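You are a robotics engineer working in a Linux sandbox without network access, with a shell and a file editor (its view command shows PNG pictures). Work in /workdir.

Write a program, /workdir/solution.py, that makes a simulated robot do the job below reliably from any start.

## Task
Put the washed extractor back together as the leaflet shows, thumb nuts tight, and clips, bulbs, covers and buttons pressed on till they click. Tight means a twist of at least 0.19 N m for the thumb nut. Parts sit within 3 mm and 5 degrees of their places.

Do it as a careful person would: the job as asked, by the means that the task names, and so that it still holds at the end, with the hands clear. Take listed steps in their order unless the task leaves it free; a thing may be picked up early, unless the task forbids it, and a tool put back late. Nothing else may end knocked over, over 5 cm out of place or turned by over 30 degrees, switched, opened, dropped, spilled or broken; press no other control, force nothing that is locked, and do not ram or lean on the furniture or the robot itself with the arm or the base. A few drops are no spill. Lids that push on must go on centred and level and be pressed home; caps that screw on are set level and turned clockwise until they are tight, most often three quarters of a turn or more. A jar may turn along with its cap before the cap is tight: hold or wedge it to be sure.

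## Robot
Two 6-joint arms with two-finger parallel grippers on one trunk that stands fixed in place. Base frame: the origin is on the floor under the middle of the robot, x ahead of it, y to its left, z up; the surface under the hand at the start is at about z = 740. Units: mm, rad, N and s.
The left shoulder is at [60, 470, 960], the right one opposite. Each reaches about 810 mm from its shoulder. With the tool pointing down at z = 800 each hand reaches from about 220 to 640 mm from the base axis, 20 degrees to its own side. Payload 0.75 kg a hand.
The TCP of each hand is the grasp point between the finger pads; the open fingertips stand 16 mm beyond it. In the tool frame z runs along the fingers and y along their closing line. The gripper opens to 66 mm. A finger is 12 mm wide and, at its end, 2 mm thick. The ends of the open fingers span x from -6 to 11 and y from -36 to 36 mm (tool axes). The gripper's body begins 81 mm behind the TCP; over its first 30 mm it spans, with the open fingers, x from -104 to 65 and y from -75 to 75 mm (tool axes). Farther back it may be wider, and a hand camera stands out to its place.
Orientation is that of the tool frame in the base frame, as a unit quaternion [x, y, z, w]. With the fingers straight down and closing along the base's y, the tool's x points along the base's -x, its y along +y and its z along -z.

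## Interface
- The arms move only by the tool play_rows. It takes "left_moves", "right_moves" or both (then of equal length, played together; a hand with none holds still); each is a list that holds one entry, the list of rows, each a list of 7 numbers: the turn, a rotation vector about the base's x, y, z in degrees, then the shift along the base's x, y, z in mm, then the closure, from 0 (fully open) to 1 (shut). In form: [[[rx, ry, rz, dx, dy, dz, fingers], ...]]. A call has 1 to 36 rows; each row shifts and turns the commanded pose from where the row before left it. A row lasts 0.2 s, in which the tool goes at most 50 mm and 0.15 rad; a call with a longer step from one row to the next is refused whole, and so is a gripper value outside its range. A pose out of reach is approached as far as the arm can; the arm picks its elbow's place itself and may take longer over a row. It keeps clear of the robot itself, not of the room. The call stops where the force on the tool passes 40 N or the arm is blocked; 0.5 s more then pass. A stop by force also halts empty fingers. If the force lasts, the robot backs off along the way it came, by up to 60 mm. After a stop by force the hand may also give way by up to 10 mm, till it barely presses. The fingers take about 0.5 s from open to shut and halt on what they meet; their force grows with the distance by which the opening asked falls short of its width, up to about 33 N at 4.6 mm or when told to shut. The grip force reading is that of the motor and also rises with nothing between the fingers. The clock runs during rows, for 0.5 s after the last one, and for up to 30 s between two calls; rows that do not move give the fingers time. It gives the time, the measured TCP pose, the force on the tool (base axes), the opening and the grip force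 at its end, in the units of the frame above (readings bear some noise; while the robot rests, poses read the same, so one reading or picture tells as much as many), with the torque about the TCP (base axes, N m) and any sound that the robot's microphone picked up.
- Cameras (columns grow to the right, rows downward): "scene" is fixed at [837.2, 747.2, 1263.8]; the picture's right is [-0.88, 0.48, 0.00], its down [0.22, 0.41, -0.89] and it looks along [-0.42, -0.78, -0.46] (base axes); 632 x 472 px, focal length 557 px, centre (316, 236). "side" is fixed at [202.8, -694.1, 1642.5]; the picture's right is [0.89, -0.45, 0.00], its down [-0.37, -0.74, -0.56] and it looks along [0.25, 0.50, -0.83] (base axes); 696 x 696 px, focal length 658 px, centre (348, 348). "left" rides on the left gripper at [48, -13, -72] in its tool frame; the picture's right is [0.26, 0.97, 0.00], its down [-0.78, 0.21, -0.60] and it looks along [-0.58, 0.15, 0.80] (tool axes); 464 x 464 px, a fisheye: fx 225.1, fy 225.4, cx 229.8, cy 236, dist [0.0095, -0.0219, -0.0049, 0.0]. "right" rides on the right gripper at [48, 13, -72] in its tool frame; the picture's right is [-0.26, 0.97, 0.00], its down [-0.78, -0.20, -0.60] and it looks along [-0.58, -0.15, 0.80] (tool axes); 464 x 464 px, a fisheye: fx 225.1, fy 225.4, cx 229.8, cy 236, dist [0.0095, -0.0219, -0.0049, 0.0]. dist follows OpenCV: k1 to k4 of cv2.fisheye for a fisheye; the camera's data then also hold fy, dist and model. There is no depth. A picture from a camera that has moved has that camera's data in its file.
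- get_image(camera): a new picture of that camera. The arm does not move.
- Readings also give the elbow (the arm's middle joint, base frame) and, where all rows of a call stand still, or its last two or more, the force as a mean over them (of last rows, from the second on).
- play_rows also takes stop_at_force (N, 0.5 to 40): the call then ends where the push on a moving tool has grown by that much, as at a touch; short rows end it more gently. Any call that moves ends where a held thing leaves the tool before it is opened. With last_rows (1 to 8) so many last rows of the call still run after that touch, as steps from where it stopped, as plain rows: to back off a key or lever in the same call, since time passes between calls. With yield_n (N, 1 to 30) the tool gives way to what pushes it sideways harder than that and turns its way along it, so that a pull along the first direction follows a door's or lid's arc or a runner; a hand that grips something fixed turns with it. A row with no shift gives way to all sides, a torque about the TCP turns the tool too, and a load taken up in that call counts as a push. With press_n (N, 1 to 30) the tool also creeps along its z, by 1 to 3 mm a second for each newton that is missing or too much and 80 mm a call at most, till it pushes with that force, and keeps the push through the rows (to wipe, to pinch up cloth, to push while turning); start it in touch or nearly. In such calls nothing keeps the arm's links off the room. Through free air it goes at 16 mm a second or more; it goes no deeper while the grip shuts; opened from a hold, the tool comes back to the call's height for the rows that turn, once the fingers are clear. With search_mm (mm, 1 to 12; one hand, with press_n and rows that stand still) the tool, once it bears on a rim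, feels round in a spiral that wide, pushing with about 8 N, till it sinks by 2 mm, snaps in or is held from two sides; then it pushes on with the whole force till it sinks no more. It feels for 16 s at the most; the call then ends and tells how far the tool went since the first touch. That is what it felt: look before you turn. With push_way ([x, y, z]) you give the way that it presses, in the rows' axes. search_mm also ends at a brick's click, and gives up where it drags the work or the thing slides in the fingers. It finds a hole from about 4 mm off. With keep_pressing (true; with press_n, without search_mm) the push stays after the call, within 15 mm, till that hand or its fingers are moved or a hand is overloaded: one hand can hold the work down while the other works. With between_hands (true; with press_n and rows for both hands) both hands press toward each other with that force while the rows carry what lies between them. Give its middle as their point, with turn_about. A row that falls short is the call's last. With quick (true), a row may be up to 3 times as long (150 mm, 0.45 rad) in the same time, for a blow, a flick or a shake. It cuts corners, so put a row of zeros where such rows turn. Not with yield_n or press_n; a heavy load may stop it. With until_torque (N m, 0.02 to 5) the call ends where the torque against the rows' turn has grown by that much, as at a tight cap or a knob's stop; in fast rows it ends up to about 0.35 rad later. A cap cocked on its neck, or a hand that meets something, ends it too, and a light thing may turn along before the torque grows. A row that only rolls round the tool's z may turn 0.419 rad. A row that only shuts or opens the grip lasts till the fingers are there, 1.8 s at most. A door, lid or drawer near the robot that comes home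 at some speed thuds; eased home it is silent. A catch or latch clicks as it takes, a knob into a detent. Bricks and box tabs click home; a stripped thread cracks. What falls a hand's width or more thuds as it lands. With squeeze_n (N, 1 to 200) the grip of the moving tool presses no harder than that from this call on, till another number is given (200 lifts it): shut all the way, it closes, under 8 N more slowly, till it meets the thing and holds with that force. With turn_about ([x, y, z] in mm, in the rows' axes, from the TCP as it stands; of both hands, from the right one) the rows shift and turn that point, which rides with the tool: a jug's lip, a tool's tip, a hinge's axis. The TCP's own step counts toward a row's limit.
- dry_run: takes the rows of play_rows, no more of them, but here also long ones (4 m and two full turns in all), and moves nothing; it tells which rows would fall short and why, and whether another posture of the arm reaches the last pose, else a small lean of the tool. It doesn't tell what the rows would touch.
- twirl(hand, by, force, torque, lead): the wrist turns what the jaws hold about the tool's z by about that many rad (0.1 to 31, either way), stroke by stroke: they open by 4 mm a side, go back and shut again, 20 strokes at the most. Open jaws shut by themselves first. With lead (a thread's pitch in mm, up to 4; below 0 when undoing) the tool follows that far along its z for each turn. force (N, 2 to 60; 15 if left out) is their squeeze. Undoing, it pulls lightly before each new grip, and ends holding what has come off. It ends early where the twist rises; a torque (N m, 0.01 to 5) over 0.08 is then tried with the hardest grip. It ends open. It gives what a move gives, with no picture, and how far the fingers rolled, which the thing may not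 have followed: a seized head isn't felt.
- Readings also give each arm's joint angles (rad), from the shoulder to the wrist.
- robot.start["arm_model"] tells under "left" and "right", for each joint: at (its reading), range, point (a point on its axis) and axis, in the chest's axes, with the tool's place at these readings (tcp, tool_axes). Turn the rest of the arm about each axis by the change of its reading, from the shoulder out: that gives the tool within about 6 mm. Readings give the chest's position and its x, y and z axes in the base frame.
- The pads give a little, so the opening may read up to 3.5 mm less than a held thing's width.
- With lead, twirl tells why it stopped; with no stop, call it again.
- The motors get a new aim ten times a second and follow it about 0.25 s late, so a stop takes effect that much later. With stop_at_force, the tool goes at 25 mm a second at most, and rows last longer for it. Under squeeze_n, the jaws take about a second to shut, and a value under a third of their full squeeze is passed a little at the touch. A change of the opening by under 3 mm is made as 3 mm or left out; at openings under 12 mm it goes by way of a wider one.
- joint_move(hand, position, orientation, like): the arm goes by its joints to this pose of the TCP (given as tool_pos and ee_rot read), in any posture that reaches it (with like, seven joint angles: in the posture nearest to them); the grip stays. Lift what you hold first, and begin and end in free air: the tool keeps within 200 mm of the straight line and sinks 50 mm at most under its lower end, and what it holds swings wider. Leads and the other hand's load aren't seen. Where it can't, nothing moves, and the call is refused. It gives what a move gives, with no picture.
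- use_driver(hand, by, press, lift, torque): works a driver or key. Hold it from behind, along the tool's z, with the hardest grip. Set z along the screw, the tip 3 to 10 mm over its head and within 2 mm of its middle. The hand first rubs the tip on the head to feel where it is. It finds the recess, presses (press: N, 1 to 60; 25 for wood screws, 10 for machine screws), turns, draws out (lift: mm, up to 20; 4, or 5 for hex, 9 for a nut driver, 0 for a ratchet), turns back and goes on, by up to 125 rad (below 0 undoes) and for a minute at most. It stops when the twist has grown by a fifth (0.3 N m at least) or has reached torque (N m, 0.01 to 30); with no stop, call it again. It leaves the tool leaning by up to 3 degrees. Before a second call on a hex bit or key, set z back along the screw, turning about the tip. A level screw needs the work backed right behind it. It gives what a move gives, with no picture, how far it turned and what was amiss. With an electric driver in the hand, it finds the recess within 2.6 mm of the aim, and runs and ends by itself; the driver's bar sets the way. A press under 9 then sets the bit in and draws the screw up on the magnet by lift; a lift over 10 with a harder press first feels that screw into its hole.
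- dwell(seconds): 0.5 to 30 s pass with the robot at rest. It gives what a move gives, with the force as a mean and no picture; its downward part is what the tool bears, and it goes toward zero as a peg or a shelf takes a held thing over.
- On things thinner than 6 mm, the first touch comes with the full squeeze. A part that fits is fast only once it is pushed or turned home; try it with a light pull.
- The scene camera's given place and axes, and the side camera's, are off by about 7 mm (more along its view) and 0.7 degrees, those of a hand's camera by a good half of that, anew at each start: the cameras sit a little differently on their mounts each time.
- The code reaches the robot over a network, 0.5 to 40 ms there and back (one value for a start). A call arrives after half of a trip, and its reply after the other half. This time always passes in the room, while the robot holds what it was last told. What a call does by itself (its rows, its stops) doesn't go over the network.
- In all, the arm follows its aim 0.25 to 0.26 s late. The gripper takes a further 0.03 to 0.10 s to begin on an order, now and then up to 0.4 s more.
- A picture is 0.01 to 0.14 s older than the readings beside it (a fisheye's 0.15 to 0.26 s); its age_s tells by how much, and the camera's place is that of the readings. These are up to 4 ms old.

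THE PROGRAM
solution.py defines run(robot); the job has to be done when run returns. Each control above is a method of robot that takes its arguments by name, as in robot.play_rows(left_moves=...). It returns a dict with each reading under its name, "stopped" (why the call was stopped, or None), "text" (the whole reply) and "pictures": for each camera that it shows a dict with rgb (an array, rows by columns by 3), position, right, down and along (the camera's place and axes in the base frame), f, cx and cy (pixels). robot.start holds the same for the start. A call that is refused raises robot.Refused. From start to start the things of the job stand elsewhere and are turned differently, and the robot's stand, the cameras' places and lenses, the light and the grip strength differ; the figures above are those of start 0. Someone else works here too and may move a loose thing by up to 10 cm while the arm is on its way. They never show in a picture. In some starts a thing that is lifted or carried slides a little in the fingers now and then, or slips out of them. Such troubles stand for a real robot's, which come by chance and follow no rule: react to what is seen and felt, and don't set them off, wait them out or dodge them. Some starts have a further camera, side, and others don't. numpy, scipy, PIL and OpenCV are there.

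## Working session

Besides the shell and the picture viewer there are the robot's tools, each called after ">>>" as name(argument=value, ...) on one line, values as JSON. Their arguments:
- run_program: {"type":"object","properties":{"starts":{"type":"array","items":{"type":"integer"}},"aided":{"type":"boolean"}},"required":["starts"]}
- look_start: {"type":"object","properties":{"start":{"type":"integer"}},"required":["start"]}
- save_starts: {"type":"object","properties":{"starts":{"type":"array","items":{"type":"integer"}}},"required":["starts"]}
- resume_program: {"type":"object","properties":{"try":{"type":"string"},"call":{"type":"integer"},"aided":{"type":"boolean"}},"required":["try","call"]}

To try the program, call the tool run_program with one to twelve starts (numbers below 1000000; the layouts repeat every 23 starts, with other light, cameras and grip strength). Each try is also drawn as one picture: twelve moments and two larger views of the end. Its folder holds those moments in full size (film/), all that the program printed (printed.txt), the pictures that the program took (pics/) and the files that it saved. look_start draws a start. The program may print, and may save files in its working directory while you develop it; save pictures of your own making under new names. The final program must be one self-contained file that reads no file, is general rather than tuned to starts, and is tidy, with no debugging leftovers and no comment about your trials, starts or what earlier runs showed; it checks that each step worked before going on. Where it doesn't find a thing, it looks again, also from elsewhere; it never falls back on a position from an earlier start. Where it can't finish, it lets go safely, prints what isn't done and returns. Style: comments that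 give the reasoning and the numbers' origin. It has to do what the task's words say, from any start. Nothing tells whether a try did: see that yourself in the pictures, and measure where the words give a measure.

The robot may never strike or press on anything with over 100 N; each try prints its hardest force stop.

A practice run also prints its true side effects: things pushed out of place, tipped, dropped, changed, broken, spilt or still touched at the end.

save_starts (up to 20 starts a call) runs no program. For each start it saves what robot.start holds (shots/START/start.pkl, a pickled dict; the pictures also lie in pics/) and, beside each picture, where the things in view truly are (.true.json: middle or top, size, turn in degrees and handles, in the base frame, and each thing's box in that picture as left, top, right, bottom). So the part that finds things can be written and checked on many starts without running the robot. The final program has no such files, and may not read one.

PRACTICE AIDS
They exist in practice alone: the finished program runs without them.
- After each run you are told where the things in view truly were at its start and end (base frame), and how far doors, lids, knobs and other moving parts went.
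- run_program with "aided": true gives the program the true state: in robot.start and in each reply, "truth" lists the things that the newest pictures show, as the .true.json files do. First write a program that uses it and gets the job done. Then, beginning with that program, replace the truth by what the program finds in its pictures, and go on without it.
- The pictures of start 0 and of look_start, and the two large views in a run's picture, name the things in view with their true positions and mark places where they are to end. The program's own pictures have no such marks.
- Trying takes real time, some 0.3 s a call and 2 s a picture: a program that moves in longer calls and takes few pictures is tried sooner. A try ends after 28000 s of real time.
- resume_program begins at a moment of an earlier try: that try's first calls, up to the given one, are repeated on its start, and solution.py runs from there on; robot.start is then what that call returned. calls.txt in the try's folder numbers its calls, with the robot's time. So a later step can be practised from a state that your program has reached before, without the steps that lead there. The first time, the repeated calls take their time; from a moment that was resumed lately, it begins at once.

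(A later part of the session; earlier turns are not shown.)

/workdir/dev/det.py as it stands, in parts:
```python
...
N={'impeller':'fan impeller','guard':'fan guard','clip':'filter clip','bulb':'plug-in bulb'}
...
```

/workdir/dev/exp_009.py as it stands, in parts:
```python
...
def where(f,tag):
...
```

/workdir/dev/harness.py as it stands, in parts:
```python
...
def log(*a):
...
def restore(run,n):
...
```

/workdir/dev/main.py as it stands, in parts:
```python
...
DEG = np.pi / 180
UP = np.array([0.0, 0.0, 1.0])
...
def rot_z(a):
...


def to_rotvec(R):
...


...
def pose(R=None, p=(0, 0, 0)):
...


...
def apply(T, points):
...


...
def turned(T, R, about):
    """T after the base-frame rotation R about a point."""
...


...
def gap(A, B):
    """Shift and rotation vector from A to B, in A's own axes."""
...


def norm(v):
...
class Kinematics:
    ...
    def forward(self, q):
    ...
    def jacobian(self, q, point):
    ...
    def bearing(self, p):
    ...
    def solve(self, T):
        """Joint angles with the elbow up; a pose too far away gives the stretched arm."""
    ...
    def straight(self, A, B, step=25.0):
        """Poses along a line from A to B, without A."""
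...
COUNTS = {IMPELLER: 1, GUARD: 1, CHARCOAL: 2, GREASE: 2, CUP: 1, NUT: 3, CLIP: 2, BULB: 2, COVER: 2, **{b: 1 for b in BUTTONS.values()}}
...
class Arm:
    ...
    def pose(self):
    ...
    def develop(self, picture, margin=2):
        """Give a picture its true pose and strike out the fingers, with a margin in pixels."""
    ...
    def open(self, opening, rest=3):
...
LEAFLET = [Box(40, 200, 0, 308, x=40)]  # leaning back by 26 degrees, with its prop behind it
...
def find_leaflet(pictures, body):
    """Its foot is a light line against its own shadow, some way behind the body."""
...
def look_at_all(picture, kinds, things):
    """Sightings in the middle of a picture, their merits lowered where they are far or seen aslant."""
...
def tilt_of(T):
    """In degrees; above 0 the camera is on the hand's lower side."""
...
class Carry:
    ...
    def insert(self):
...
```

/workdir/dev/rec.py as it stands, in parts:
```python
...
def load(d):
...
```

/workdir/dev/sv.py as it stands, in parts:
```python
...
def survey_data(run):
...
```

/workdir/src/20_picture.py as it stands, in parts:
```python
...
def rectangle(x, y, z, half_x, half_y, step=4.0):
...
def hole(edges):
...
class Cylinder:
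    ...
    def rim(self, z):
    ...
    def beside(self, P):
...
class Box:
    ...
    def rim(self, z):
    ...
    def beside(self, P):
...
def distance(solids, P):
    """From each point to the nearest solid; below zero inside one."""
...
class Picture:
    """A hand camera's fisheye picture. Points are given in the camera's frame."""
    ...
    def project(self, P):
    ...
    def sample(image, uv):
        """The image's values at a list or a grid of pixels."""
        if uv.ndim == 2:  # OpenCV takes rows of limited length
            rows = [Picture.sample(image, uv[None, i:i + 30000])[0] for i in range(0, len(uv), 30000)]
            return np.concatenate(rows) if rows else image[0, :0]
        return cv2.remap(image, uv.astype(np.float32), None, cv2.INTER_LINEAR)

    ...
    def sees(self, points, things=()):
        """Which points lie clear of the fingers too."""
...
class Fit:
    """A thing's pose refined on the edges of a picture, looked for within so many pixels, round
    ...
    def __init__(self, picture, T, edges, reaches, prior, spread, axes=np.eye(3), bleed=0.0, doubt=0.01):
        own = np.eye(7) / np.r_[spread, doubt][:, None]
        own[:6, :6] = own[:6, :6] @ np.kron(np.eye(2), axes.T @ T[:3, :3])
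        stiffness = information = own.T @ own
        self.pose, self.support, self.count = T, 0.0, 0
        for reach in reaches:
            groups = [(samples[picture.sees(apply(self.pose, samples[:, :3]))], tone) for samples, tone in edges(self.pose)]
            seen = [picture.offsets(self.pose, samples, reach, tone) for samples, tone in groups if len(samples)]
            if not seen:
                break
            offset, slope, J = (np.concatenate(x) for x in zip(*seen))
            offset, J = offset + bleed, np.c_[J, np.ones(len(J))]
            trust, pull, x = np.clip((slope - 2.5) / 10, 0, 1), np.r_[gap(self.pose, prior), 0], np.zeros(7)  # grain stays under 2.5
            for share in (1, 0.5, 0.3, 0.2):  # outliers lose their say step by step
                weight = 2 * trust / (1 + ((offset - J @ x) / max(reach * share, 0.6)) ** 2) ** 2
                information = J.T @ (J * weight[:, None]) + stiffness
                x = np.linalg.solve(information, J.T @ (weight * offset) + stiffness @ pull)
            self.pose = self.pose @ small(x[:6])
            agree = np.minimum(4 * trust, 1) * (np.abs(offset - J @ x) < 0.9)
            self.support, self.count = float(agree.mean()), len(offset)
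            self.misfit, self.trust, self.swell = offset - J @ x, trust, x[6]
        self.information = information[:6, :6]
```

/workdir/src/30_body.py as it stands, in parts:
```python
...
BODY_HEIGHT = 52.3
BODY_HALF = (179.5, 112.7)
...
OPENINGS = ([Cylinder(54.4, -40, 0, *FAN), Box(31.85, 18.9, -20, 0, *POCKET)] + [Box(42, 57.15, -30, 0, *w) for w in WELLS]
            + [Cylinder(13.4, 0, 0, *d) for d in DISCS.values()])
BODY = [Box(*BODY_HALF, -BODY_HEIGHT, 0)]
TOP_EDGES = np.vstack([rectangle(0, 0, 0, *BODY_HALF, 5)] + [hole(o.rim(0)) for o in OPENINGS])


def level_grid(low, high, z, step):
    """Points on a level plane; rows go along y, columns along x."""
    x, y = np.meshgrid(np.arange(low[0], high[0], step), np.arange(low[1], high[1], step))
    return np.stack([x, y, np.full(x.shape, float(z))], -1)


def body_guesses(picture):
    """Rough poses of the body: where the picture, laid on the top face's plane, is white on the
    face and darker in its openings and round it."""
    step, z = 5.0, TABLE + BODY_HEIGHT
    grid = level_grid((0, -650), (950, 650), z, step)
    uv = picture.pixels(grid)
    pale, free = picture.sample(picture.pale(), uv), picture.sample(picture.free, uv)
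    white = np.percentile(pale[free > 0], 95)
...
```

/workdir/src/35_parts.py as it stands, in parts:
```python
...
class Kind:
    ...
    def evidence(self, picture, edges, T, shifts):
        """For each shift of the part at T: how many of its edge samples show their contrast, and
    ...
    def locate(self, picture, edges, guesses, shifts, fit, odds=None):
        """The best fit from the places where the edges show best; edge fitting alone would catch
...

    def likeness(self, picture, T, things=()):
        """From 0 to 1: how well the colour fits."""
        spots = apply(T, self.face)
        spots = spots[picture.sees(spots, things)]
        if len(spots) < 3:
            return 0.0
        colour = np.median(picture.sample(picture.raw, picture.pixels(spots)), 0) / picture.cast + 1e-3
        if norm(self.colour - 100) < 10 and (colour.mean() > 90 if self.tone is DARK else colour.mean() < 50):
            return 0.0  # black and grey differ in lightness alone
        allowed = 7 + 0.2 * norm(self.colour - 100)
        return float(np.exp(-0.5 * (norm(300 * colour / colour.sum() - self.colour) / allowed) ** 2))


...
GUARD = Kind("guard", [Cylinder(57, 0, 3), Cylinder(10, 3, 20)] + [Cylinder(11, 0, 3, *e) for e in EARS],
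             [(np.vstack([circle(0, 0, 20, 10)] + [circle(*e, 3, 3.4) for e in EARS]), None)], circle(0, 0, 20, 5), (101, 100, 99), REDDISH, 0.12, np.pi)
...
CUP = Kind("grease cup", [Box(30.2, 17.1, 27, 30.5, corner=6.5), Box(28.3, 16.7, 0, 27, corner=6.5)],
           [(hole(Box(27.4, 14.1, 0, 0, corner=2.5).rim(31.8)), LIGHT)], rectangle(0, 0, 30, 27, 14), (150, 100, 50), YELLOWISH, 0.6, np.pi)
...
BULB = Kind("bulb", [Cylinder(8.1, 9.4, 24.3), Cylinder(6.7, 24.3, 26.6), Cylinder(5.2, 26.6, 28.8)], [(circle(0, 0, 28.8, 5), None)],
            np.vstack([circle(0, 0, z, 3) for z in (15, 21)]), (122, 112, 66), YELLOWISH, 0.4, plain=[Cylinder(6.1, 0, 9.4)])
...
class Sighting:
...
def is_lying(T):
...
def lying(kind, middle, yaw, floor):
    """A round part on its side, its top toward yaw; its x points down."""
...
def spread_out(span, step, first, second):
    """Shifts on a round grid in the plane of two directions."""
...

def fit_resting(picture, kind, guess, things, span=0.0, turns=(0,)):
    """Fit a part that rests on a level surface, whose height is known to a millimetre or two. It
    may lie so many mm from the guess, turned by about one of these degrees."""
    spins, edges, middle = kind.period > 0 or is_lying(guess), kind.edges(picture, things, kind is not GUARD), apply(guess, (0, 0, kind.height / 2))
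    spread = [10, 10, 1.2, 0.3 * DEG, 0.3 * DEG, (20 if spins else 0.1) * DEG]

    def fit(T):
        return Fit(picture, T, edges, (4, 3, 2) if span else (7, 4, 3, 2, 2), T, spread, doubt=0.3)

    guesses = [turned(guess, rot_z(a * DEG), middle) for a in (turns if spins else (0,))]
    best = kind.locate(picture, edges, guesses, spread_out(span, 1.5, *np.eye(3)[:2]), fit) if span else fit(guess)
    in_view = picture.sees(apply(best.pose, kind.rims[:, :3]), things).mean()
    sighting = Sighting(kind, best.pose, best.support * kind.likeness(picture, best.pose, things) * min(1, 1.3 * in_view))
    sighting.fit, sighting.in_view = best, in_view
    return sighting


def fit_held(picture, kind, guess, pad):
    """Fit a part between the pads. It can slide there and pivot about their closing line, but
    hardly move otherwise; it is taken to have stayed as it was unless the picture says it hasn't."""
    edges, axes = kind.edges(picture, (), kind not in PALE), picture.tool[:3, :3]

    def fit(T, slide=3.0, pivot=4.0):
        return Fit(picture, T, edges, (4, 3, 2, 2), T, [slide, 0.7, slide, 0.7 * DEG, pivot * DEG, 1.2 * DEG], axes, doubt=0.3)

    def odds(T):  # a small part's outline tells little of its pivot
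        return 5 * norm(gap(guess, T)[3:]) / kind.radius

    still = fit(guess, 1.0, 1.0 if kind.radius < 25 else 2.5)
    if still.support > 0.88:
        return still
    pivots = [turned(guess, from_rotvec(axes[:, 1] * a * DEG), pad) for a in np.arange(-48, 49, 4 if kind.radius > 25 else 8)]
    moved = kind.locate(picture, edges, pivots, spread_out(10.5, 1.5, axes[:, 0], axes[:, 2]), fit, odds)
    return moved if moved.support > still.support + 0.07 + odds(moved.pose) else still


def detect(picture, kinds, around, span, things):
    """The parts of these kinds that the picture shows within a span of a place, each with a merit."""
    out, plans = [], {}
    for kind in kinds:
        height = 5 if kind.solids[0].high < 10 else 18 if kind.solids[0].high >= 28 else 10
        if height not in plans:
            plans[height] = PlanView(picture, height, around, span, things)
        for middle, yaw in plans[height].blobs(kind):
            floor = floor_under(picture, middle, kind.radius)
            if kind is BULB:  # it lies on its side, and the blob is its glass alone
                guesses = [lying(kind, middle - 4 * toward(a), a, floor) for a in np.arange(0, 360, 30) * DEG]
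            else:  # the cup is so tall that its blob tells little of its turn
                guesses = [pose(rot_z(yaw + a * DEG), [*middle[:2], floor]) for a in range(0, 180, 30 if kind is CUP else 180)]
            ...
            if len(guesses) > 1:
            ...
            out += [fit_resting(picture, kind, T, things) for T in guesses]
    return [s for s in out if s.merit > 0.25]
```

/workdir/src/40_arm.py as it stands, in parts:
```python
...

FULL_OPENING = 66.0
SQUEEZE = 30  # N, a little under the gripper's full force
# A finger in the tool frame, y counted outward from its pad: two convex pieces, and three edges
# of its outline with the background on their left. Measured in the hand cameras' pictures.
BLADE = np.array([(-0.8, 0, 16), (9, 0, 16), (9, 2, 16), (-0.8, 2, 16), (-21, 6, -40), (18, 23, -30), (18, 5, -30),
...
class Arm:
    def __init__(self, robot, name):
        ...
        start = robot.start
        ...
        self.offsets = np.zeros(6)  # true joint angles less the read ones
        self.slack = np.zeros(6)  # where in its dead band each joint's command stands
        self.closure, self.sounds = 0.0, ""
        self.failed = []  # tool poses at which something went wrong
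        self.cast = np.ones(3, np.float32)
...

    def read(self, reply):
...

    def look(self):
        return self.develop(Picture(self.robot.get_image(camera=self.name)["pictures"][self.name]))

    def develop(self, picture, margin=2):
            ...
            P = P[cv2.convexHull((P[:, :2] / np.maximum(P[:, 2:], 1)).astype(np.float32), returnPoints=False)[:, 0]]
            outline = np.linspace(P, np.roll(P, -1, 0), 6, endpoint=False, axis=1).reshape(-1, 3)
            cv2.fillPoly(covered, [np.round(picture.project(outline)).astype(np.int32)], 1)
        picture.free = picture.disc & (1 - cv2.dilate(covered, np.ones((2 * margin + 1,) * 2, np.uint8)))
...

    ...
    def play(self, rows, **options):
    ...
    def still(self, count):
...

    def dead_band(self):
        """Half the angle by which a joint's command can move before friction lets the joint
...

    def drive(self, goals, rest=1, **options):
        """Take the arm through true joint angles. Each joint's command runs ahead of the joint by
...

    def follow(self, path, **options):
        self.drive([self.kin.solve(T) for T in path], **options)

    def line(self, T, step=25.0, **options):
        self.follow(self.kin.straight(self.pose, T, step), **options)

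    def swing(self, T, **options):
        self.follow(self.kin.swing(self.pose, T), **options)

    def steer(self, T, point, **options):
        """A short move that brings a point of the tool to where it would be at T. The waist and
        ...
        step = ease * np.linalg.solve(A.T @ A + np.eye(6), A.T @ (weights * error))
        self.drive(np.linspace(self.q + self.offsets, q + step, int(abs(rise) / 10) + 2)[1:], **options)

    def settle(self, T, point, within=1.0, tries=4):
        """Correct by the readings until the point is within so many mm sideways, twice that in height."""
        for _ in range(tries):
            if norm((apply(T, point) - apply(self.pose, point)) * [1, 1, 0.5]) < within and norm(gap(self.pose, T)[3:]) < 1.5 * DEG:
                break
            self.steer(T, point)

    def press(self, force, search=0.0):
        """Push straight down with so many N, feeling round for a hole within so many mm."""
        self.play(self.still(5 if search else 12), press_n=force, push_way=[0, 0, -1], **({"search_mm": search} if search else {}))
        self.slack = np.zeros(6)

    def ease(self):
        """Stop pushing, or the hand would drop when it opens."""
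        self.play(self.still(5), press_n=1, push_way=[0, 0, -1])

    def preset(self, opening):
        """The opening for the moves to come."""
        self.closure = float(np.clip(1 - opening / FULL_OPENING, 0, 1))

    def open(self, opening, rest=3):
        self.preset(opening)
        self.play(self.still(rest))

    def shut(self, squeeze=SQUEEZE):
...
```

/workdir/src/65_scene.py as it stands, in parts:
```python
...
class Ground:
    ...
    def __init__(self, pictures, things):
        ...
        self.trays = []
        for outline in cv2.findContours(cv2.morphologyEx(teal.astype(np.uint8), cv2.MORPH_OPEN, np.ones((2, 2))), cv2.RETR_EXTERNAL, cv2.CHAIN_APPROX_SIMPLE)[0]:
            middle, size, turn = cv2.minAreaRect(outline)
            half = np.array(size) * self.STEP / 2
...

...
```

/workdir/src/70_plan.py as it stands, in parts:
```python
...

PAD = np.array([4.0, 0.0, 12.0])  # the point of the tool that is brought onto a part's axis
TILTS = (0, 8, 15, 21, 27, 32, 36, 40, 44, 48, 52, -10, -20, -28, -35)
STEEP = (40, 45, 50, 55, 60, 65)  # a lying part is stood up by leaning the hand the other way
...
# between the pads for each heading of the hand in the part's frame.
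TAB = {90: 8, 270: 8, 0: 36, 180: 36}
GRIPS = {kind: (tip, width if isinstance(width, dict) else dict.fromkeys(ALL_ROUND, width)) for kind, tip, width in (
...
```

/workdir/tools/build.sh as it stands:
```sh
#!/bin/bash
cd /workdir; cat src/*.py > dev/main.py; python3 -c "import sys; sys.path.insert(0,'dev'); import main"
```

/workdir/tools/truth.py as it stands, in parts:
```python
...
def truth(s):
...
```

```bash
cd /workdir; grep -h "  > " runs/014_start*/notes.txt | sed 's/^[0-9]* t[0-9]* *> //; s/[-0-9.]\+/N/g' | sort | uniq -c | sort -rn | cut -c1-260 | head -24; cat > /tmp/pr3.py <<'E'
import sys,pickle; sys.path.insert(0,'/workdir/dev')
from main import *
np.set_printoptions(precision=1,suppress=True,linewidth=200)
al=pickle.load(open('/tmp/pr.pkl','rb'))
S=[(i,o) for i,o in enumerate(al) if o['search']]
print(len(S)); print(S[0][1]['text'])
for i,o in S[::14]:
    R=rot_z(-o['kin'].bearing(o['B'][:3,3])); e=al[i+1]
    print(f"t{tilt_of(o['B']):.0f} dt{o['dt']:.0f} F0",R@o['F0'][:3],'F',R@o['F'][:3],'d',R@(o['B']-o['A'])[:3,3],'ease F',R@e['F'][:3],'d',R@(e['B']-e['A'])[:3,3])
E
python3 /tmp/pr3.py
```

```text
     97 the right: [N, N, N]
     88 heard: snap
     50 left hand out of reach, approached as far as the arm can: row N (row N: joint N at its end (N is at the shoulder); short by N mm and N rad)
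     30 the right: [N, N, N] | stopped in row N (right hand): it sank and bears again, or is held from two sides
     29 the left: [N, N, N]
     28 stopped in row N (right hand): the force on the tool passed its limit at N N (the readings are from after the stop)
     27 the left: [N, N, N] | stopped in row N (left hand): it sank and bears again, or is held from two sides
      8 stopped in row N (left hand): the force on the tool passed its limit at N N (the readings are from after the stop)
      5 stopped in row N (right hand): the held thing left the tool
      4 right hand out of reach, approached as far as the arm can: row N (row N: joint N at its end (N is at the shoulder); short by N mm and N rad) | the right: [N, N, N]
      4 heard: pop
      3 right hand out of reach, approached as far as the arm can: row N (row N: the arm is stretched; short by N mm and N rad)
      3 right hand out of reach, approached as far as the arm can: row N (row N: joint N at its end (N is at the shoulder); short by N mm and N rad)
      3 left hand out of reach, approached as far as the arm can: row N (row N: the arm is stretched; short by N mm and N rad)
      3 left hand out of reach, approached as far as the arm can: row N (row N: joint N at its end (N is at the shoulder); short by N mm and N rad) | the left: [N, N, N]
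      2 stopped in row N (right hand): the arm was blocked (hand on something outside)
      2 heard: thud, thud
      1 the right: [N, N, N] | stopped in row N (right hand): the held thing left the tool
      1 the right: [N, N, N] | heard: snap | stopped in row N (right hand): it sank and bears again, or is held from two sides
      1 the left: [N, N, N] | heard: snap | stopped in row N (left hand): it sank and bears again, or is held from two sides
      1 stopped in row N (left hand): the held thing left the tool
      1 right hand out of reach, approached as far as the arm can: row N (row N: the arm would meet the robot's body; short by N mm and N rad) | stopped in row N (right hand): the force on the tool passed its limit at N N (the readings are from after the stop)
      1 right hand out of reach, approached as far as the arm can: row N (row N: the arm can't take that pose from this posture; short by N mm and N rad)
      1 left hand out of reach, approached as far as the arm can: row N (row N: the arm can't take that pose from this posture; short by N mm and N rad)
193
['the right tool went since the first touch: [-0.5, -0.3, -10.6]', 'stopped in row 5 (right hand): it sank and bears again, or is held from two sides; the commanded pose is now the measured one']
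t-32 dt4 F0 [-9.2  1.  11.5] F [-6.   0.2  2.7] d [ -0.7  -0.7 -10.2] ease F [-5.  -0.4  4.5] d [0.1 0.1 0. ]
t-26 dt6 F0 [-13.2  -0.9  11.3] F [-4.1  0.6  1.6] d [ -1.4  -1.  -26. ] ease F [-6.6  0.   4.1] d [ 0.1 -0.   0. ]
t-63 dt7 F0 [-6.7  1.7 13.2] F [ 5.2 -1.7 -2.6] d [ 4.1  3.1 -5.4] ease F [ 2.  -1.  -0.5] d [-0.2  0.   0.1]
t2 dt8 F0 [ 0.8  0.6 13.4] F [-3.6 -0.3  1.9] d [-2.8 -2.1 -4.7] ease F [-2.9  0.6  3.1] d [ 0.1 -0.   0. ]
t23 dt17 F0 [-7.5  0.5 12. ] F [-7.3 -2.2 11. ] d [ 1.6  0.4 -0.6] ease F [-3.8 -1.2  2.8] d [-1.1  0.6  0. ]
t-60 dt17 F0 [-6.4 -0.5 15.7] F [-2.5  0.3 10.6] d [ 2.9 -0.7 -0.3] ease F [-3.8  2.2  5.3] d [ 0.1 -0.2  0. ]
t-64 dt4 F0 [-10.   -1.1   8.2] F [-1.8  0.6  1.6] d [-2.1 -0.2 -8.1] ease F [-7.6  0.5  4.5] d [ 0.3 -0.1  0.2]
t-20 dt17 F0 [-7.1 -0.8 15.6] F [ 3.7  2.8 10.8] d [ 0.6 -0.7 -0.1] ease F [4.1 2.6 2.9] d [-0.1 -0.6  0.4]
t-34 dt2 F0 [-2.5 -9.4 31.7] F [-4.3 -8.9 16.7] d [-7.3  7.3  0.8] ease F [ 5.8 -7.1  9.7] d [-5.1  3.2  2.5]
t-34 dt17 F0 [12.5 -2.2 16.8] F [-2.5 -1.9  8.8] d [ 1.5 -2.1 -1.5] ease F [11.7  0.5  5.1] d [-0.4  0.1  0.2]
t-64 dt8 F0 [-7.6  1.2 10.3] F [-0.5  0.  -0.1] d [-1.5  2.9 -9.1] ease F [-1.5  0.1  1.8] d [0.1 0.1 0. ]
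t2 dt17 F0 [-0.2  2.8 18.5] F [ 9.6 -0.4  9.4] d [-0.6  0.4  0. ] ease F [ 4.1 -0.7  3.4] d [-2.6 -1.4  0.5]
t-24 dt17 F0 [-4.7  1.  17.7] F [ 6.4 -0.5  8. ] d [ 0.1 -0.5 -0.4] ease F [ 7.1 -1.6  4. ] d [-1.6  0.3 -0.2]
t-1 dt9 F0 [-5.9 -2.2 19.8] F [-2.4  0.5 -0.1] d [-1.8 -1.5 -4.9] ease F [-3.1  0.5  4. ] d [ 0.3 -0.1  0. ]
```

```bash
cd /workdir
python3 - <<'E'
import re
p='/workdir/src/40_arm.py'; s=open(p).read()
s=s.replace('''SQUEEZE = 30  # N, a little under the gripper's full force
''','''SQUEEZE = 30  # N, a little under the gripper's full force
STIFFNESS = 1000 * np.array([43, 265, 227, 10.4, 37, 10.4])  # of the joints in N mm a radian, from how a pushing tool gives way
''')
s=s.replace('''        self.slack = np.zeros(6)  # where in its dead band each joint's command stands
''','''        self.slack = np.zeros(6)  # where in its dead band each joint's command stands
        self.load = np.zeros(6)  # how much farther it stands, to make the tool push
''')
s=s.replace('''    def look(self):
        return self.develop''','''    def look(self):
        self.read(self.robot.dwell(seconds=0.6))  # a picture is up to 0.26 s old, and the arm creeps on after a move
        return self.develop''')
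s=s.replace('''            outline = np.linspace(P, np.roll(P, -1, 0), 6, endpoint=False, axis=1).reshape(-1, 3)
            cv2.fillPoly(covered, [np.round(picture.project(outline)).astype(np.int32)], 1)''','''            border = np.linspace(P, np.roll(P, -1, 0), 6, endpoint=False, axis=1).reshape(-1, 3)
            cv2.fillPoly(covered, [np.round(picture.project(border)).astype(np.int32)], 1)''')
a=s.index('    def drive('); b=s.index('    def follow(')
s=s[:a]+'''    def drive(self, goals, rest=1, forces=None, **options):
        """Take the arm through true joint angles, pushing with a force at each if any is given;
        tells whether it got through. Each joint's command runs ahead of the joint by its dead
        band, so that the joint turns round when the path does; that of a joint which is to stay
        goes to the middle of the band, where small errors don't move it."""
        band, start, q, slack, rows = self.dead_band(), self.q, self.q + self.load, self.slack, []
        if forces is not None:
            goals = [goal + self.kin.jacobian(goal, apply(self.kin.forward(goal), PAD))[:3].T @ force / STIFFNESS for goal, force in zip(goals, forces)]
        command = self.kin.forward(q + slack)
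        for goal in np.array(goals) - self.offsets:
            slack = np.where(np.abs(goal - q) > 0.05 * DEG, np.sign(goal - q) * np.maximum(band, slack * np.sign(goal - q)), 0.6 * slack)
            q, target = goal, self.kin.forward(goal + slack)
            rows += self.rows(command, target)
            command = target
        rows += self.still(rest)
        for first in range(0, len(rows), 36):
            if self.play(rows[first:first + 36], **options)["stopped"]:
                self.slack = self.load = np.zeros(6)  # after a stop the command is the measured pose
                return False
        self.load = (q - self.q) * (forces is not None)
        stuck = (np.abs(self.q - start) < 0.12 * DEG) & (forces is None)
        self.slack = np.where(stuck, np.clip(slack + q - self.q, -2 * band, 2 * band), np.clip(slack, -band, band))
        return True

'''+s[b:]
s=s.replace('''    def dead_band(self):''','''    def rows(self, A, B):
        shift, turn = B[:3, 3] - A[:3, 3], to_rotvec(B[:3, :3] @ A[:3, :3].T)
        n = int(max(norm(shift) / 49, norm(turn) / 0.148)) + 1  # a row may go 50 mm and 0.15 rad
        return [[*(turn / DEG / n).tolist(), *(shift / n).tolist(), self.closure]] * n

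    def dead_band(self):''')
s=s.replace('''        self.drive([self.kin.solve(T) for T in path], **options)''','''        return self.drive([self.kin.solve(T) for T in path], **options)''')
s=s.replace('''        self.follow(self.kin.straight(self.pose, T, step), **options)''','''        return self.follow(self.kin.straight(self.pose, T, step), **options)''')
s=s.replace('''        self.follow(self.kin.swing(self.pose, T), **options)''','''        return self.follow(self.kin.swing(self.pose, T), **options)''')
s=s.replace('''        self.drive(np.linspace(self.q + self.offsets, q + step''','''        return self.drive(np.linspace(self.q + self.offsets, q + step''')
a=s.index('    def settle('); b=s.index('    def preset(')
s=s[:a]+'''    def settle(self, T, point, within=1.0, tries=4):
        """Correct by the readings until the point is within so many mm sideways, twice that in height."""
        for _ in range(tries):
            near = norm((apply(T, point) - apply(self.pose, point)) * [1, 1, 0.5]) < within and norm(gap(self.pose, T)[3:]) < 1.5 * DEG
            if near or not self.steer(T, point):
                break

    def press(self, force):
        """Push straight down with so many N. Merely aiming lower would also push sideways, as hard
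        as downward when the hand leans."""
        self.drive([self.q + self.offsets] * 8, 3, np.linspace(0, -force * UP, 9)[1:])

    def relax(self):
        """Stop pushing, or the hand would drop when it opens. The joints' friction keeps a few N up."""
        self.play(self.rows(self.kin.forward(self.q + self.slack + self.load), self.kin.forward(self.q)) + self.still(1))
        self.slack = self.load = np.zeros(6)

    def feel(self, span):
        """Push down lightly, feeling round for a hole within so many mm."""
        if not self.play(self.still(5), press_n=8, push_way=[0, 0, -1], search_mm=span)["stopped"]:
            self.play(self.still(5), press_n=1, push_way=[0, 0, -1])
        self.slack = self.load = np.zeros(6)

'''+s[b:]
open(p,'w').write(s)
p='/workdir/src/65_scene.py'; s=open(p).read()
s=s.replace("for outline in cv2.findContours","for border in cv2.findContours").replace("cv2.minAreaRect(outline)","cv2.minAreaRect(border)")
open(p,'w').write(s)
p='/workdir/src/70_plan.py'; s=open(p).read()
s=s.replace("PAD = np.array([4.0, 0.0, 12.0])  # the point of the tool that is brought onto a part's axis\n","").replace("0: 36, 180: 36}","0: 39, 180: 39}")
open(p,'w').write(s)
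p='/workdir/src/40_arm.py'; s=open(p).read()
s=s.replace("FULL_OPENING = 66.0\n","FULL_OPENING = 66.0\nPAD = np.array([4.0, 0.0, 12.0])  # the point of the tool that is brought onto a part's axis\n")
open(p,'w').write(s)
E
tools/build.sh; cat dev/ev_find.py; cat dev/ds.py | head -50; cat dev/det.py
```

```text
import sys; sys.path.insert(0,'/workdir/dev')
from ds import *
rows=collections.defaultdict(list); bad=[]
for d in items('find',kinds=sys.argv[1:] or None):
    k,p=d['kind'],d['picture']; mid=(0,0,k.height/2)
    things=[(BODY,d['body']),(LEAFLET,d['leaflet'])]+[(a.solids,T) for a,T in d['parts']]
    t=true_part(d,apply(d['before'],mid),d['body'],14)
    if not t or (t['tilt']>3 and k is not BULB) or not p.sees(np.array([t['at']]),things)[0] or norm(p.pose[:3,3]-t['at'])>230: continue
    t0=time.time(); s=fit_resting(p,k,d['before'],things,12,(-10,-5,0,5,10) if k is not BULB else (-20,-10,0,10,20,160,170,180,190,200)); t0=time.time()-t0
    def err(T):
        e=apply(T,mid)-t['at']; y=wrap(yaw_of(T)-t['yaw']*DEG,np.pi)/DEG if k.period else 0
        return np.r_[rot_z(-heading_of(p.tool))@e,y]
    sh,c=k.evidence(p,k.edges(p,things,k is not GUARD),s.pose,np.zeros((1,3)))
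    r=np.r_[err(s.pose),s.fit.support,sh[0]/max(c[0],1),k.likeness(p,s.pose,things),s.in_view,s.fit.swell,t0]; rows[k.name].append(r)
    if s.fit.support<.66 or norm(r[:2])>8 or abs(r[3])>2.5: bad.append((d,s,r))
np.set_printoptions(precision=2)
for k,v in rows.items():
    v=np.array(v); print(k[:9],len(v),'err',np.median(v[:,:4],0),v[:,:4].std(0),'p5 sup,ev,like,view',np.percentile(v[:,4:8],5,0),'swell',v[:,8].mean().round(2),v[:,8].std().round(2),'t',v[:,9].mean().round(2))
print(len(bad))
bad=bad[::max(1,len(bad)//15)][:15]
if bad: mont([overlay(d['picture'],[(d['kind'],s.pose)],crop=int(40+4*d['kind'].radius),scale=2 if d['kind'].radius>30 else 4,text=d['id']+' %.1f %.1f y%.0f s%.2f'%(*r[:2],r[3],r[4])) for d,s,r in bad],'/workdir/v/m1.png',5,380)
"""the extracted looks with their truth"""
import sys; sys.path.insert(0,'/workdir/dev')
from harness import *
import collections
NAME={'impeller':'fan impeller','guard':'fan guard','clip':'filter clip','bulb':'plug-in bulb'}
def items(tag,pat='014',kinds=None):
    for f in sorted(glob.glob(f'/workdir/data/{pat}*/*.pkl'),key=lambda f:(f.split('/')[-2],int(os.path.basename(f)[:-4]))):
        key=f+'.tag'
        if f not in INDEX: d=U(open(f,'rb')).load(); INDEX[f]=(d['tag'],d.get('kind') and d['kind'].name)
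        t,k=INDEX[f]
        if t!=tag or (kinds and k not in kinds): continue
        d=U(open(f,'rb')).load(); d['id']=f.split('start')[1][:-4]; yield d
    pickle.dump(INDEX,open('/workdir/data/index','wb'))
INDEX=pickle.load(open('/workdir/data/index','rb')) if os.path.exists('/workdir/data/index') else {}
def true_body(d):
    b=[t for t in d['truth'] if 'extractor' in t['name']]
    return pose(rot_z(b[0]['yaw']*DEG),[*b[0]['centre'][:2],792.3]) if b else None
def true_part(d,near,B=None,within=25):
    """the truth entry nearest to a base-frame point; its centre is carried into the frame in which the body is at B"""
    c=[t for t in d['truth'] if t['name']==NAME.get(d['kind'].name,d['kind'].name)]
    M=B@inverse(true_body(d)) if B is not None else np.eye(4)
    c=[(norm(apply(M,t['centre'])-near),i) for i,t in enumerate(c) for _ in [0]] and sorted(((norm(apply(M,t['centre'])-near),t) for t in c),key=lambda x:x[0])
    if not c or c[0][0]>within: return None
    return dict(c[0][1],at=apply(M,c[0][1]['centre']))
def overlay(pic,parts,crop=None,scale=2,text=''):
    im=cv2.resize(pic.raw[...,::-1],None,fx=scale,fy=scale,interpolation=cv2.INTER_CUBIC)
    for (k,T),col in zip(parts,[(0,0,255),(0,255,0),(255,0,0)]*9):
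        for E,t in k.edges(pic)(T):
            if len(E):
                for u in pic.pixels(apply(T,E[:,:3])): cv2.circle(im,tuple(((u+.5)*scale-.5).round().astype(int)),1,col,-1)
    if crop:
        k,T=parts[0]; u=(pic.pixels(apply(T,[(0,0,k.height/2)]))[0]*scale).astype(int); h=crop*scale//2
        im=np.pad(im,((h,h),(h,h),(0,0)))[max(u[1],0):u[1]+2*h,max(u[0],0):u[0]+2*h].copy()
    cv2.putText(im,text,(5,20),0,.6,(0,0,255),2); return im
sys.path.insert(0,'/workdir/tools'); from mont import mont
import sys; sys.path.insert(0,'/workdir/dev')
from sv import *
cv2.setNumThreads(1)
N={'impeller':'fan impeller','guard':'fan guard','clip':'filter clip','bulb':'plug-in bulb'}
for run in sys.argv[1:]:
    arms,pics,body,T=survey_data(run); t=time.time()
    leaf=find_leaflet(pics,body); things=[(BODY,body),(LEAFLET,leaf)]; t1=time.time(); g=Ground(pics,things); t2=time.time()
    S=[s for p in pics for s in look_at_all(p,COUNTS,things)]; F=pool(S,COUNTS)
    miss=[(t['name'],t['centre'][:2]) for t in T if 'extr' not in t['name'] and not any(t['name'].startswith(N.get(s.kind.name,s.kind.name)) and norm(s.middle[:2]-t['centre'][:2])<14 for s in F)]
    print(run,len(F),'miss',miss,'low',[(s.kind.name,round(float(s.merit),2)) for s in F if s.merit<.55],[h.round().tolist() for h,_ in g.trays],f'{t1-t:.1f} {t2-t1:.1f} {time.time()-t2:.1f}s')
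    pickle.dump((body,leaf,g,[(s.kind.name,s.pose) for s in F]),open(f'/workdir/runs/{run}/scene.pkl','wb'))
    G=level_grid((180,-760),(860,760),745,2.); best=np.full(G.shape[:2],1e9); im=np.zeros(G.shape,np.uint8)
    for p in pics:
        uv=p.pixels(G); d=G-p.pose[:3,3]; c=np.linalg.norm(d,axis=2)**2/-d[...,2]; c[p.sample(p.free,uv)==0]=1e9; m=c<best; best[m]=c[m]; im[m]=p.sample(p.raw,uv)[m]
    im=im[...,::-1].copy()
    def dots(P,col):
        for u in ((P[:,:2]-[180,-760])/2).round().astype(int): cv2.circle(im,tuple(u),0,col,-1)
    for s in F: dots(apply(s.pose,s.kind.rims[:,:3]),(0,0,255))
    dots(apply(leaf,line((0,-200,0),(0,200,0),2)[:,:3]),(255,0,255))
    for h,P in g.trays: dots(apply(P,rectangle(0,0,0,*h)[:,:3]),(0,255,255))
    cv2.imwrite(f'/workdir/runs/{run}/map.png',im[::-1])
```

```bash
cd /workdir; python3 dev/ev_find.py 2>&1 | tail -14; cat dev/sv.py; python3 dev/det.py 007_start0 007_start4 007_start8
```

```text
impeller 34 err [-0.08 -0.01 -0.44  0.  ] [1.98 1.47 0.85 0.  ] p5 sup,ev,like,view [0.9  0.98 0.97 0.66] swell 0.01 0.09 t 0.03
thumb nut 48 err [-0.23  0.3  -0.37  0.  ] [1.44 1.45 0.72 0.  ] p5 sup,ev,like,view [0.93 0.98 0.89 1.  ] swell 0.06 0.07 t 0.03
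guard 39 err [ 0.18 -0.36  0.48  0.07] [2.8  1.51 0.88 0.43] p5 sup,ev,like,view [0.8  0.76 0.33 0.74] swell 0.07 0.07 t 0.09
charcoal  104 err [ 0.07 -0.19 -0.01  0.05] [2.86 1.79 1.25 0.56] p5 sup,ev,like,view [0.58 0.76 0.88 0.69] swell -0.16 0.13 t 0.09
grease fi 59 err [-0.01  0.13  0.13  0.02] [2.3  1.6  0.97 0.57] p5 sup,ev,like,view [0.66 0.88 0.95 0.73] swell -0.05 0.15 t 0.09
clip 40 err [-0.24 -0.66 -0.89  0.  ] [1.67 1.47 0.8  0.  ] p5 sup,ev,like,view [0.74 0.92 0.91 1.  ] swell -0.02 0.13 t 0.02
bulb 101 err [ 0.6 -0.3 -1.3  0. ] [3.11 1.99 1.58 0.  ] p5 sup,ev,like,view [0.55 0.78 0.88 1.  ] swell 0.0 0.15 t 0.11
lamp cove 18 err [ 2.38  2.17 -1.47  0.  ] [1.81 2.18 0.88 0.  ] p5 sup,ev,like,view [0.81 0.97 0.98 1.  ] swell -0.05 0.14 t 0.02
grease cu 47 err [-0.56 -0.52 -0.32  0.16] [2.37 1.64 1.33 0.48] p5 sup,ev,like,view [0.79 0.88 0.59 1.  ] swell -0.21 0.15 t 0.07
45
import sys; sys.path.insert(0,'/workdir/dev')
from calib import *
from mont import mont
from truth import truth
def survey_data(run):
    st,arms,pics=replay(run); body,c=pickle.load(open(f'/workdir/runs/{run}/cal.pkl','rb'))
    for h,a in arms.items(): a.offsets,a.mount=c[h]
    pics=[p.arm.develop(p) for p in pics[:32]]
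    for a in arms.values(): a.cast=colour_cast([p for p in pics if p.arm is a][4:9],body)
    pics=[p.arm.develop(p) for p in pics]
    T={}
    for n,kw,r,t in load(run):
        for t in r.get('truth') or []: T[(t['name'],tuple(t['centre']))]=t
    for t in truth(int(run.split('start')[1])%23): T[(t['name'],tuple(t['centre']))]=t
    return arms,pics,body,list(T.values())
007_start0 19 miss [] low [('charcoal filter', 0.54), ('charcoal filter', 0.53)] [[178.0, 122.0], [122.0, 176.0]] 0.3 0.2 21.4s
007_start4 19 miss [] low [] [[124.0, 176.0], [123.0, 176.0]] 0.3 0.2 21.3s
007_start8 18 miss [('grease cup', [519.0, 465.0])] low [('charcoal filter', 0.54)] [[122.0, 176.0], [122.0, 174.0]] 0.3 0.3 21.1s
```

```bash
cd /workdir; python3 - <<'E'
p='/workdir/src/35_parts.py'; s=open(p).read()
a=s.index('def fit_resting('); b=s.index('def fit_held(')
s=s[:a]+'''def fit_resting(picture, kind, guess, things, span=0.0, turns=(0,), leeway=1.0):
    """Fit a part that rests on a level surface, whose height is known to a millimetre or two. It
    may lie so many mm from the guess, turned by about one of these degrees. Where the part is
    expected, its colour gets some leeway."""
    spins, edges, middle = kind.period > 0 or is_lying(guess), kind.edges(picture, things, kind is not GUARD), apply(guess, (0, 0, kind.height / 2))
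    spread = [10, 10, 1.2, 0.3 * DEG, 0.3 * DEG, (20 if spins else 0.1) * DEG]

    def fit(T):
        return Fit(picture, T, edges, (4, 3, 2) if span else (7, 4, 3, 2), T, spread, doubt=0.3)

    guesses = [turned(guess, rot_z(a * DEG), middle) for a in (turns if spins else (0,))]
    best = kind.locate(picture, edges, guesses, spread_out(span, 1.5, *np.eye(3)[:2]), fit) if span else fit(guess)
    in_view = picture.sees(apply(best.pose, kind.rims[:, :3]), things).mean()
    return Sighting(kind, best.pose, kind.clearness(picture, edges, best) * min(1, leeway * kind.likeness(picture, best.pose, things)) * min(1, 1.3 * in_view))


'''+s[b:]
s=s.replace('''    def likeness(self''','''    def clearness(self, picture, edges, fit):
        """From 0 to 1: how well a fit's edges lie on those of the picture, and show their contrast."""
        shown, count = self.evidence(picture, edges, fit.pose, np.zeros((1, 3)))
        return float(np.sqrt(fit.support * shown[0] / max(count[0], 1)))

    def likeness(self''')
a=s.index('            if kind is BULB:  # it lies'); b=s.index('    return [s for s in out if s.merit > 0.25]')
s=s[:a]+'''            upright = pose(rot_z(yaw), [*middle[:2], floor])
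            if kind is BULB:  # the blob is its glass alone
                guesses = [(lying(kind, middle, 0, floor), 6, range(0, 360, 20)), (upright, 9, (0,))]
            else:  # the cup is so tall that its blob tells little
                guesses = [(upright, 12, range(0, 180, 12)) if kind is CUP else (upright, 0, (0,))]
            out += [fit_resting(picture, kind, T, things, span, turns) for T, span, turns in guesses if kind.likeness(picture, T, things) > 0.05]
'''+s[b:]
s=s.replace("for T, span, turns in guesses if","for T, off, turns in guesses if").replace("things, span, turns) for T, off","things, off, turns) for T, off")
open(p,'w').write(s)
p='/workdir/src/20_picture.py'; s=open(p).read()
s=s.replace("            self.misfit, self.trust, self.swell = offset - J @ x, trust, x[6]\n","")
open(p,'w').write(s)
p='/workdir/dev/det.py'; s=open(p).read()
s=s.replace("if s.merit<.55],","if s.merit<.6],'lying',sum(is_lying(s.pose) for s in F),'false',[(s.kind.name,round(float(s.merit),2)) for s in sorted(S,key=lambda s:-s.merit) if not any(f.kind is s.kind and norm(f.middle-s.middle)<15 for f in F)][:3],")
s=s.replace("[h.round().tolist() for h,_ in g.trays],f'{t1-t:.1f} {t2-t1:.1f} ","len(g.trays),f'")
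open(p,'w').write(s)
E
tools/build.sh; (python3 dev/det.py 007_start{0..5} > /tmp/a.txt &  python3 dev/det.py 007_start{6..11} > /tmp/b.txt; wait); cat /tmp/a.txt /tmp/b.txt
```

```text
Traceback (most recent call last):
  File "/workdir/dev/det.py", line 8, in <module>
    S=[s for p in pics for s in look_at_all(p,COUNTS,things)]; F=pool(S,COUNTS)
                                ~~~~~~~~~~~^^^^^^^^^^^^^^^^^
  File "/workdir/dev/main.py", line 1122, in look_at_all
    sightings = detect(picture, kinds, eye + ray * (TABLE - eye[2]) / min(ray[2], -0.6), 260, things)
  File "/workdir/dev/main.py", line 753, in detect
    out += [fit_resting(picture, kind, T, things, off, turns) for T, off, turns in guesses if kind.likeness(picture, T, things) > 0.05]
            ~~~~~~~~~~~^^^^^^^^^^^^^^^^^^^^^^^^^^^^^^^^^^^^^^
  File "/workdir/dev/main.py", line 715, in fit_resting
    best = kind.locate(picture, edges, guesses, spread_out(span, 1.5, *np.eye(3)[:2]), fit) if span else fit(guess)
           ~~~~~~~~~~~^^^^^^^^^^^^^^^^^^^^^^^^^^^^^^^^^^^^^^^^^^^^^^^^^^^^^^^^^^^^^^^^^^^^^
  File "/workdir/dev/main.py", line 579, in locate
    scores = [score(T, shifts) for T in guesses]
              ~~~~~^^^^^^^^^^^
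  File "/workdir/dev/main.py", line 576, in score
    shown, count = self.evidence(picture, edges, T, shifts)
                   ~~~~~~~~~~~~~^^^^^^^^^^^^^^^^^^^^^^^^^^^
  File "/workdir/dev/main.py", line 567, in evidence
    strength, free = picture.strengths(T, samples, shifts, tone, self.contrast)
                     ~~~~~~~~~~~~~~~~~^^^^^^^^^^^^^^^^^^^^^^^^^^^^^^^^^^^^^^^^^
  File "/workdir/dev/main.py", line 384, in strengths
    step = self.sample(image, uv + across) - self.sample(image, uv - across)
           ~~~~~~~~~~~^^^^^^^^^^^^^^^^^^^^
  File "/workdir/dev/main.py", line 359, in sample
    return cv2.remap(image, uv.astype(np.float32), None, cv2.INTER_LINEAR)
           ~~~~~~~~~^^^^^^^^^^^^^^^^^^^^^^^^^^^^^^^^^^^^^^^^^^^^^^^^^^^^^^
cv2.error: OpenCV(4.12.0) /io/opencv/modules/imgproc/src/imgwarp.cpp:1703: error: (-215:Assertion failed) !_map1.empty() in function 'remap'

Traceback (most recent call last):
  File "/workdir/dev/det.py", line 8, in <module>
    S=[s for p in pics for s in look_at_all(p,COUNTS,things)]; F=pool(S,COUNTS)
                                ~~~~~~~~~~~^^^^^^^^^^^^^^^^^
  File "/workdir/dev/main.py", line 1122, in look_at_all
    sightings = detect(picture, kinds, eye + ray * (TABLE - eye[2]) / min(ray[2], -0.6), 260, things)
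  File "/workdir/dev/main.py", line 753, in detect
    out += [fit_resting(picture, kind, T, things, off, turns) for T, off, turns in guesses if kind.likeness(picture, T, things) > 0.05]
            ~~~~~~~~~~~^^^^^^^^^^^^^^^^^^^^^^^^^^^^^^^^^^^^^^
  File "/workdir/dev/main.py", line 715, in fit_resting
    best = kind.locate(picture, edges, guesses, spread_out(span, 1.5, *np.eye(3)[:2]), fit) if span else fit(guess)
           ~~~~~~~~~~~^^^^^^^^^^^^^^^^^^^^^^^^^^^^^^^^^^^^^^^^^^^^^^^^^^^^^^^^^^^^^^^^^^^^^
  File "/workdir/dev/main.py", line 579, in locate
    scores = [score(T, shifts) for T in guesses]
              ~~~~~^^^^^^^^^^^
  File "/workdir/dev/main.py", line 576, in score
    shown, count = self.evidence(picture, edges, T, shifts)
                   ~~~~~~~~~~~~~^^^^^^^^^^^^^^^^^^^^^^^^^^^
  File "/workdir/dev/main.py", line 567, in evidence
    strength, free = picture.strengths(T, samples, shifts, tone, self.contrast)
                     ~~~~~~~~~~~~~~~~~^^^^^^^^^^^^^^^^^^^^^^^^^^^^^^^^^^^^^^^^^
  File "/workdir/dev/main.py", line 384, in strengths
    step = self.sample(image, uv + across) - self.sample(image, uv - across)
           ~~~~~~~~~~~^^^^^^^^^^^^^^^^^^^^
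  File "/workdir/dev/main.py", line 359, in sample
    return cv2.remap(image, uv.astype(np.float32), None, cv2.INTER_LINEAR)
           ~~~~~~~~~^^^^^^^^^^^^^^^^^^^^^^^^^^^^^^^^^^^^^^^^^^^^^^^^^^^^^^
cv2.error: OpenCV(4.12.0) /io/opencv/modules/imgproc/src/imgwarp.cpp:1703: error: (-215:Assertion failed) !_map1.empty() in function 'remap'
```

```bash
cd /workdir; python3 - <<'E'
p='/workdir/src/20_picture.py'; s=open(p).read()
s=s.replace('''        if uv.ndim == 2:  # OpenCV takes rows of limited length
            rows = [Picture.sample(image, uv[None, i:i + 30000])[0] for i in range(0, len(uv), 30000)]
            return np.concatenate(rows) if rows else image[0, :0]
''','''        if not uv.size:
            return np.zeros(uv.shape[:-1] + image.shape[2:], image.dtype)
        if uv.ndim == 2:  # OpenCV takes rows of limited length
            return np.concatenate([Picture.sample(image, uv[None, i:i + 30000])[0] for i in range(0, len(uv), 30000)])
''')
open(p,'w').write(s)
p='/workdir/src/30_body.py'; s=open(p).read()
s=s.replace('''BODY = [Box(*BODY_HALF, -BODY_HEIGHT, 0)]
TOP_EDGES = np.vstack([rectangle(0, 0, 0, *BODY_HALF, 5)] + [hole(o.rim(0)) for o in OPENINGS])
''','''TOP_EDGES = np.vstack([rectangle(0, 0, 0, *BODY_HALF, 5)] + [hole(o.rim(0)) for o in OPENINGS])


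class Casing(Box):
    def crossing(self, P, D):
        """What lies in a well can be seen through its opening."""
        enter, leave = super().crossing(P, D)
        within = np.flatnonzero((self.beside(P) < 0) & (P[:, 2] < 0))
        if len(within):
            through = within[distance(OPENINGS, P[within] - D[within] * P[within, 2:] / D[within, 2:]) < 1e-6]
            leave[through] = enter[through]
        return enter, leave


BODY = [Casing(*BODY_HALF, -BODY_HEIGHT, 0)]
''')
open(p,'w').write(s)
E
tools/build.sh; (python3 dev/det.py 007_start{0..5} > /tmp/a.txt 2>&1 &  python3 dev/det.py 007_start{6..11} > /tmp/b.txt 2>&1; wait); cat /tmp/a.txt /tmp/b.txt | tail -20
```

```text
007_start0 19 miss [] low [('bulb', 0.58)] lying 2 false [('bulb', 0.53), ('bulb', 0.52), ('grease filter', 0.51)] 2 19.2s
007_start1 19 miss [] low [('grease filter', 0.57), ('grease cup', 0.5)] lying 2 false [('charcoal filter', 0.62), ('yellow button', 0.55), ('clip', 0.54)] 2 18.7s
007_start2 19 miss [] low [('charcoal filter', 0.59)] lying 2 false [('yellow button', 0.59), ('yellow button', 0.51), ('lamp cover', 0.5)] 2 18.9s
007_start3 19 miss [] low [] lying 2 false [('grease filter', 0.57), ('yellow button', 0.51), ('yellow button', 0.5)] 2 18.2s
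007_start4 19 miss [] low [] lying 2 false [('bulb', 0.61), ('bulb', 0.58), ('grease filter', 0.52)] 2 19.0s
007_start5 19 miss [] low [('grease filter', 0.56)] lying 2 false [('charcoal filter', 0.56), ('grease filter', 0.55), ('yellow button', 0.54)] 2 18.5s
007_start6 19 miss [('plug-in bulb', [757.0, 367.0]), ('lamp cover', [444.0, 432.0])] low [('charcoal filter', 0.57), ('lamp cover', 0.49)] lying 1 false [('bulb', 0.58), ('bulb', 0.55), ('bulb', 0.53)] 2 19.0s
007_start7 19 miss [] low [] lying 2 false [('charcoal filter', 0.71), ('bulb', 0.71), ('bulb', 0.59)] 2 17.9s
007_start8 19 miss [] low [('charcoal filter', 0.57), ('grease cup', 0.42)] lying 2 false [('guard', 0.51), ('yellow button', 0.49), ('clip', 0.49)] 2 17.3s
007_start9 19 miss [] low [('grease filter', 0.53)] lying 2 false [('yellow button', 0.5), ('lamp cover', 0.48), ('charcoal filter', 0.47)] 2 19.0s
007_start10 19 miss [] low [] lying 2 false [('bulb', 0.64), ('bulb', 0.57), ('charcoal filter', 0.54)] 2 18.8s
007_start11 19 miss [] low [('guard', 0.57), ('grease filter', 0.51)] lying 2 false [('bulb', 0.59), ('grease filter', 0.57), ('yellow button', 0.52)] 2 17.8s
```

```bash
cd /workdir; cat > dev/sv2.py <<'E'
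"""survey pictures of a full run, with the true things and the run's first scene"""
import sys; sys.path.insert(0,'/workdir/dev')
from harness import *
from calib import Fake
from truth import truth
NAME={'impeller':'fan impeller','guard':'fan guard','clip':'filter clip','bulb':'plug-in bulb'}
def survey2(run):
    if run.startswith('007'):
        import sv; return sv.survey_data(run)
    n=min(int(os.path.basename(f)[:-4]) for f in glob.glob(f'/workdir/runs/{run}/ck/*.pkl')); job=restore(run,n)
    arms={a.name:a for a in job.arms}; f=open(f'/workdir/runs/{run}/log.pkl','rb'); pickle.load(f); pics=[]; T={}
    for i in range(n):
        name,kw,r,_=pickle.load(f)
        for t in r.get('truth') or []: T[(t['name'],tuple(t['centre']))]=t
        if name=='get_image': a=arms[kw['camera']]; p=a.develop(Picture(r['pictures'][a.name])); p.arm=a; pics.append(p)
        else:
            for a in arms.values(): a.read(r)
    for t in truth(int(run.split('start')[1])%23): T[(t['name'],tuple(t['centre']))]=t
    return arms,pics[-32:],job.scene.body,list(T.values())
E
cat > /tmp/dump.py <<'E'
import sys; sys.path.insert(0,'/workdir/dev')
from sv2 import *
import main
def fit_resting(picture, kind, guess, things, span=0.0, turns=(0,), leeway=1.0):
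    spins, edges, middle = kind.period > 0 or is_lying(guess), kind.edges(picture, things, kind is not GUARD), apply(guess, (0, 0, kind.height / 2))
    spread = [10, 10, 1.2, 0.3 * DEG, 0.3 * DEG, (20 if spins else 0.1) * DEG]
    def fit(T): return Fit(picture, T, edges, (4, 3, 2) if span else (7, 4, 3, 2), T, spread, doubt=0.3)
    guesses = [turned(guess, rot_z(a * DEG), middle) for a in (turns if spins else (0,))]
    best = kind.locate(picture, edges, guesses, spread_out(span, 1.5, *np.eye(3)[:2]), fit) if span else fit(guess)
    in_view = picture.sees(apply(best.pose, kind.rims[:, :3]), things).mean()
    sh,c=kind.evidence(picture,edges,best.pose,np.zeros((1,3))); s=Sighting(kind,best.pose,1.0); d=picture.pose[:3,3]-s.middle
    s.f=dict(sup=best.support,ev=sh[0]/max(c[0],1),like=kind.likeness(picture,best.pose,things),view=in_view,dist=norm(d),up=d[2]/norm(d),n=best.count,dz=best.pose[2,3]-guess[2,3])
    return s
main.fit_resting=fit_resting
for run in sys.argv[1:]:
    arms,pics,body,T=survey2(run); leaf=find_leaflet(pics,body); things=[(BODY,body),(LEAFLET,leaf)]
    S=[(s.kind.name,s.pose,dict(s.f,pic=i)) for i,p in enumerate(pics) for s in look_at_all(p,COUNTS,things)]
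    pickle.dump((S,T),open(f'/tmp/S_{run}.pkl','wb'))
E
(python3 /tmp/dump.py 007_start{0..11} > /tmp/a.txt 2>&1 &  python3 /tmp/dump.py 014_start{12..22} 014_start31 > /tmp/b.txt 2>&1; wait); cat /tmp/a.txt /tmp/b.txt | tail -20; ls /tmp/S_* | wc -l
```

```text
24
```

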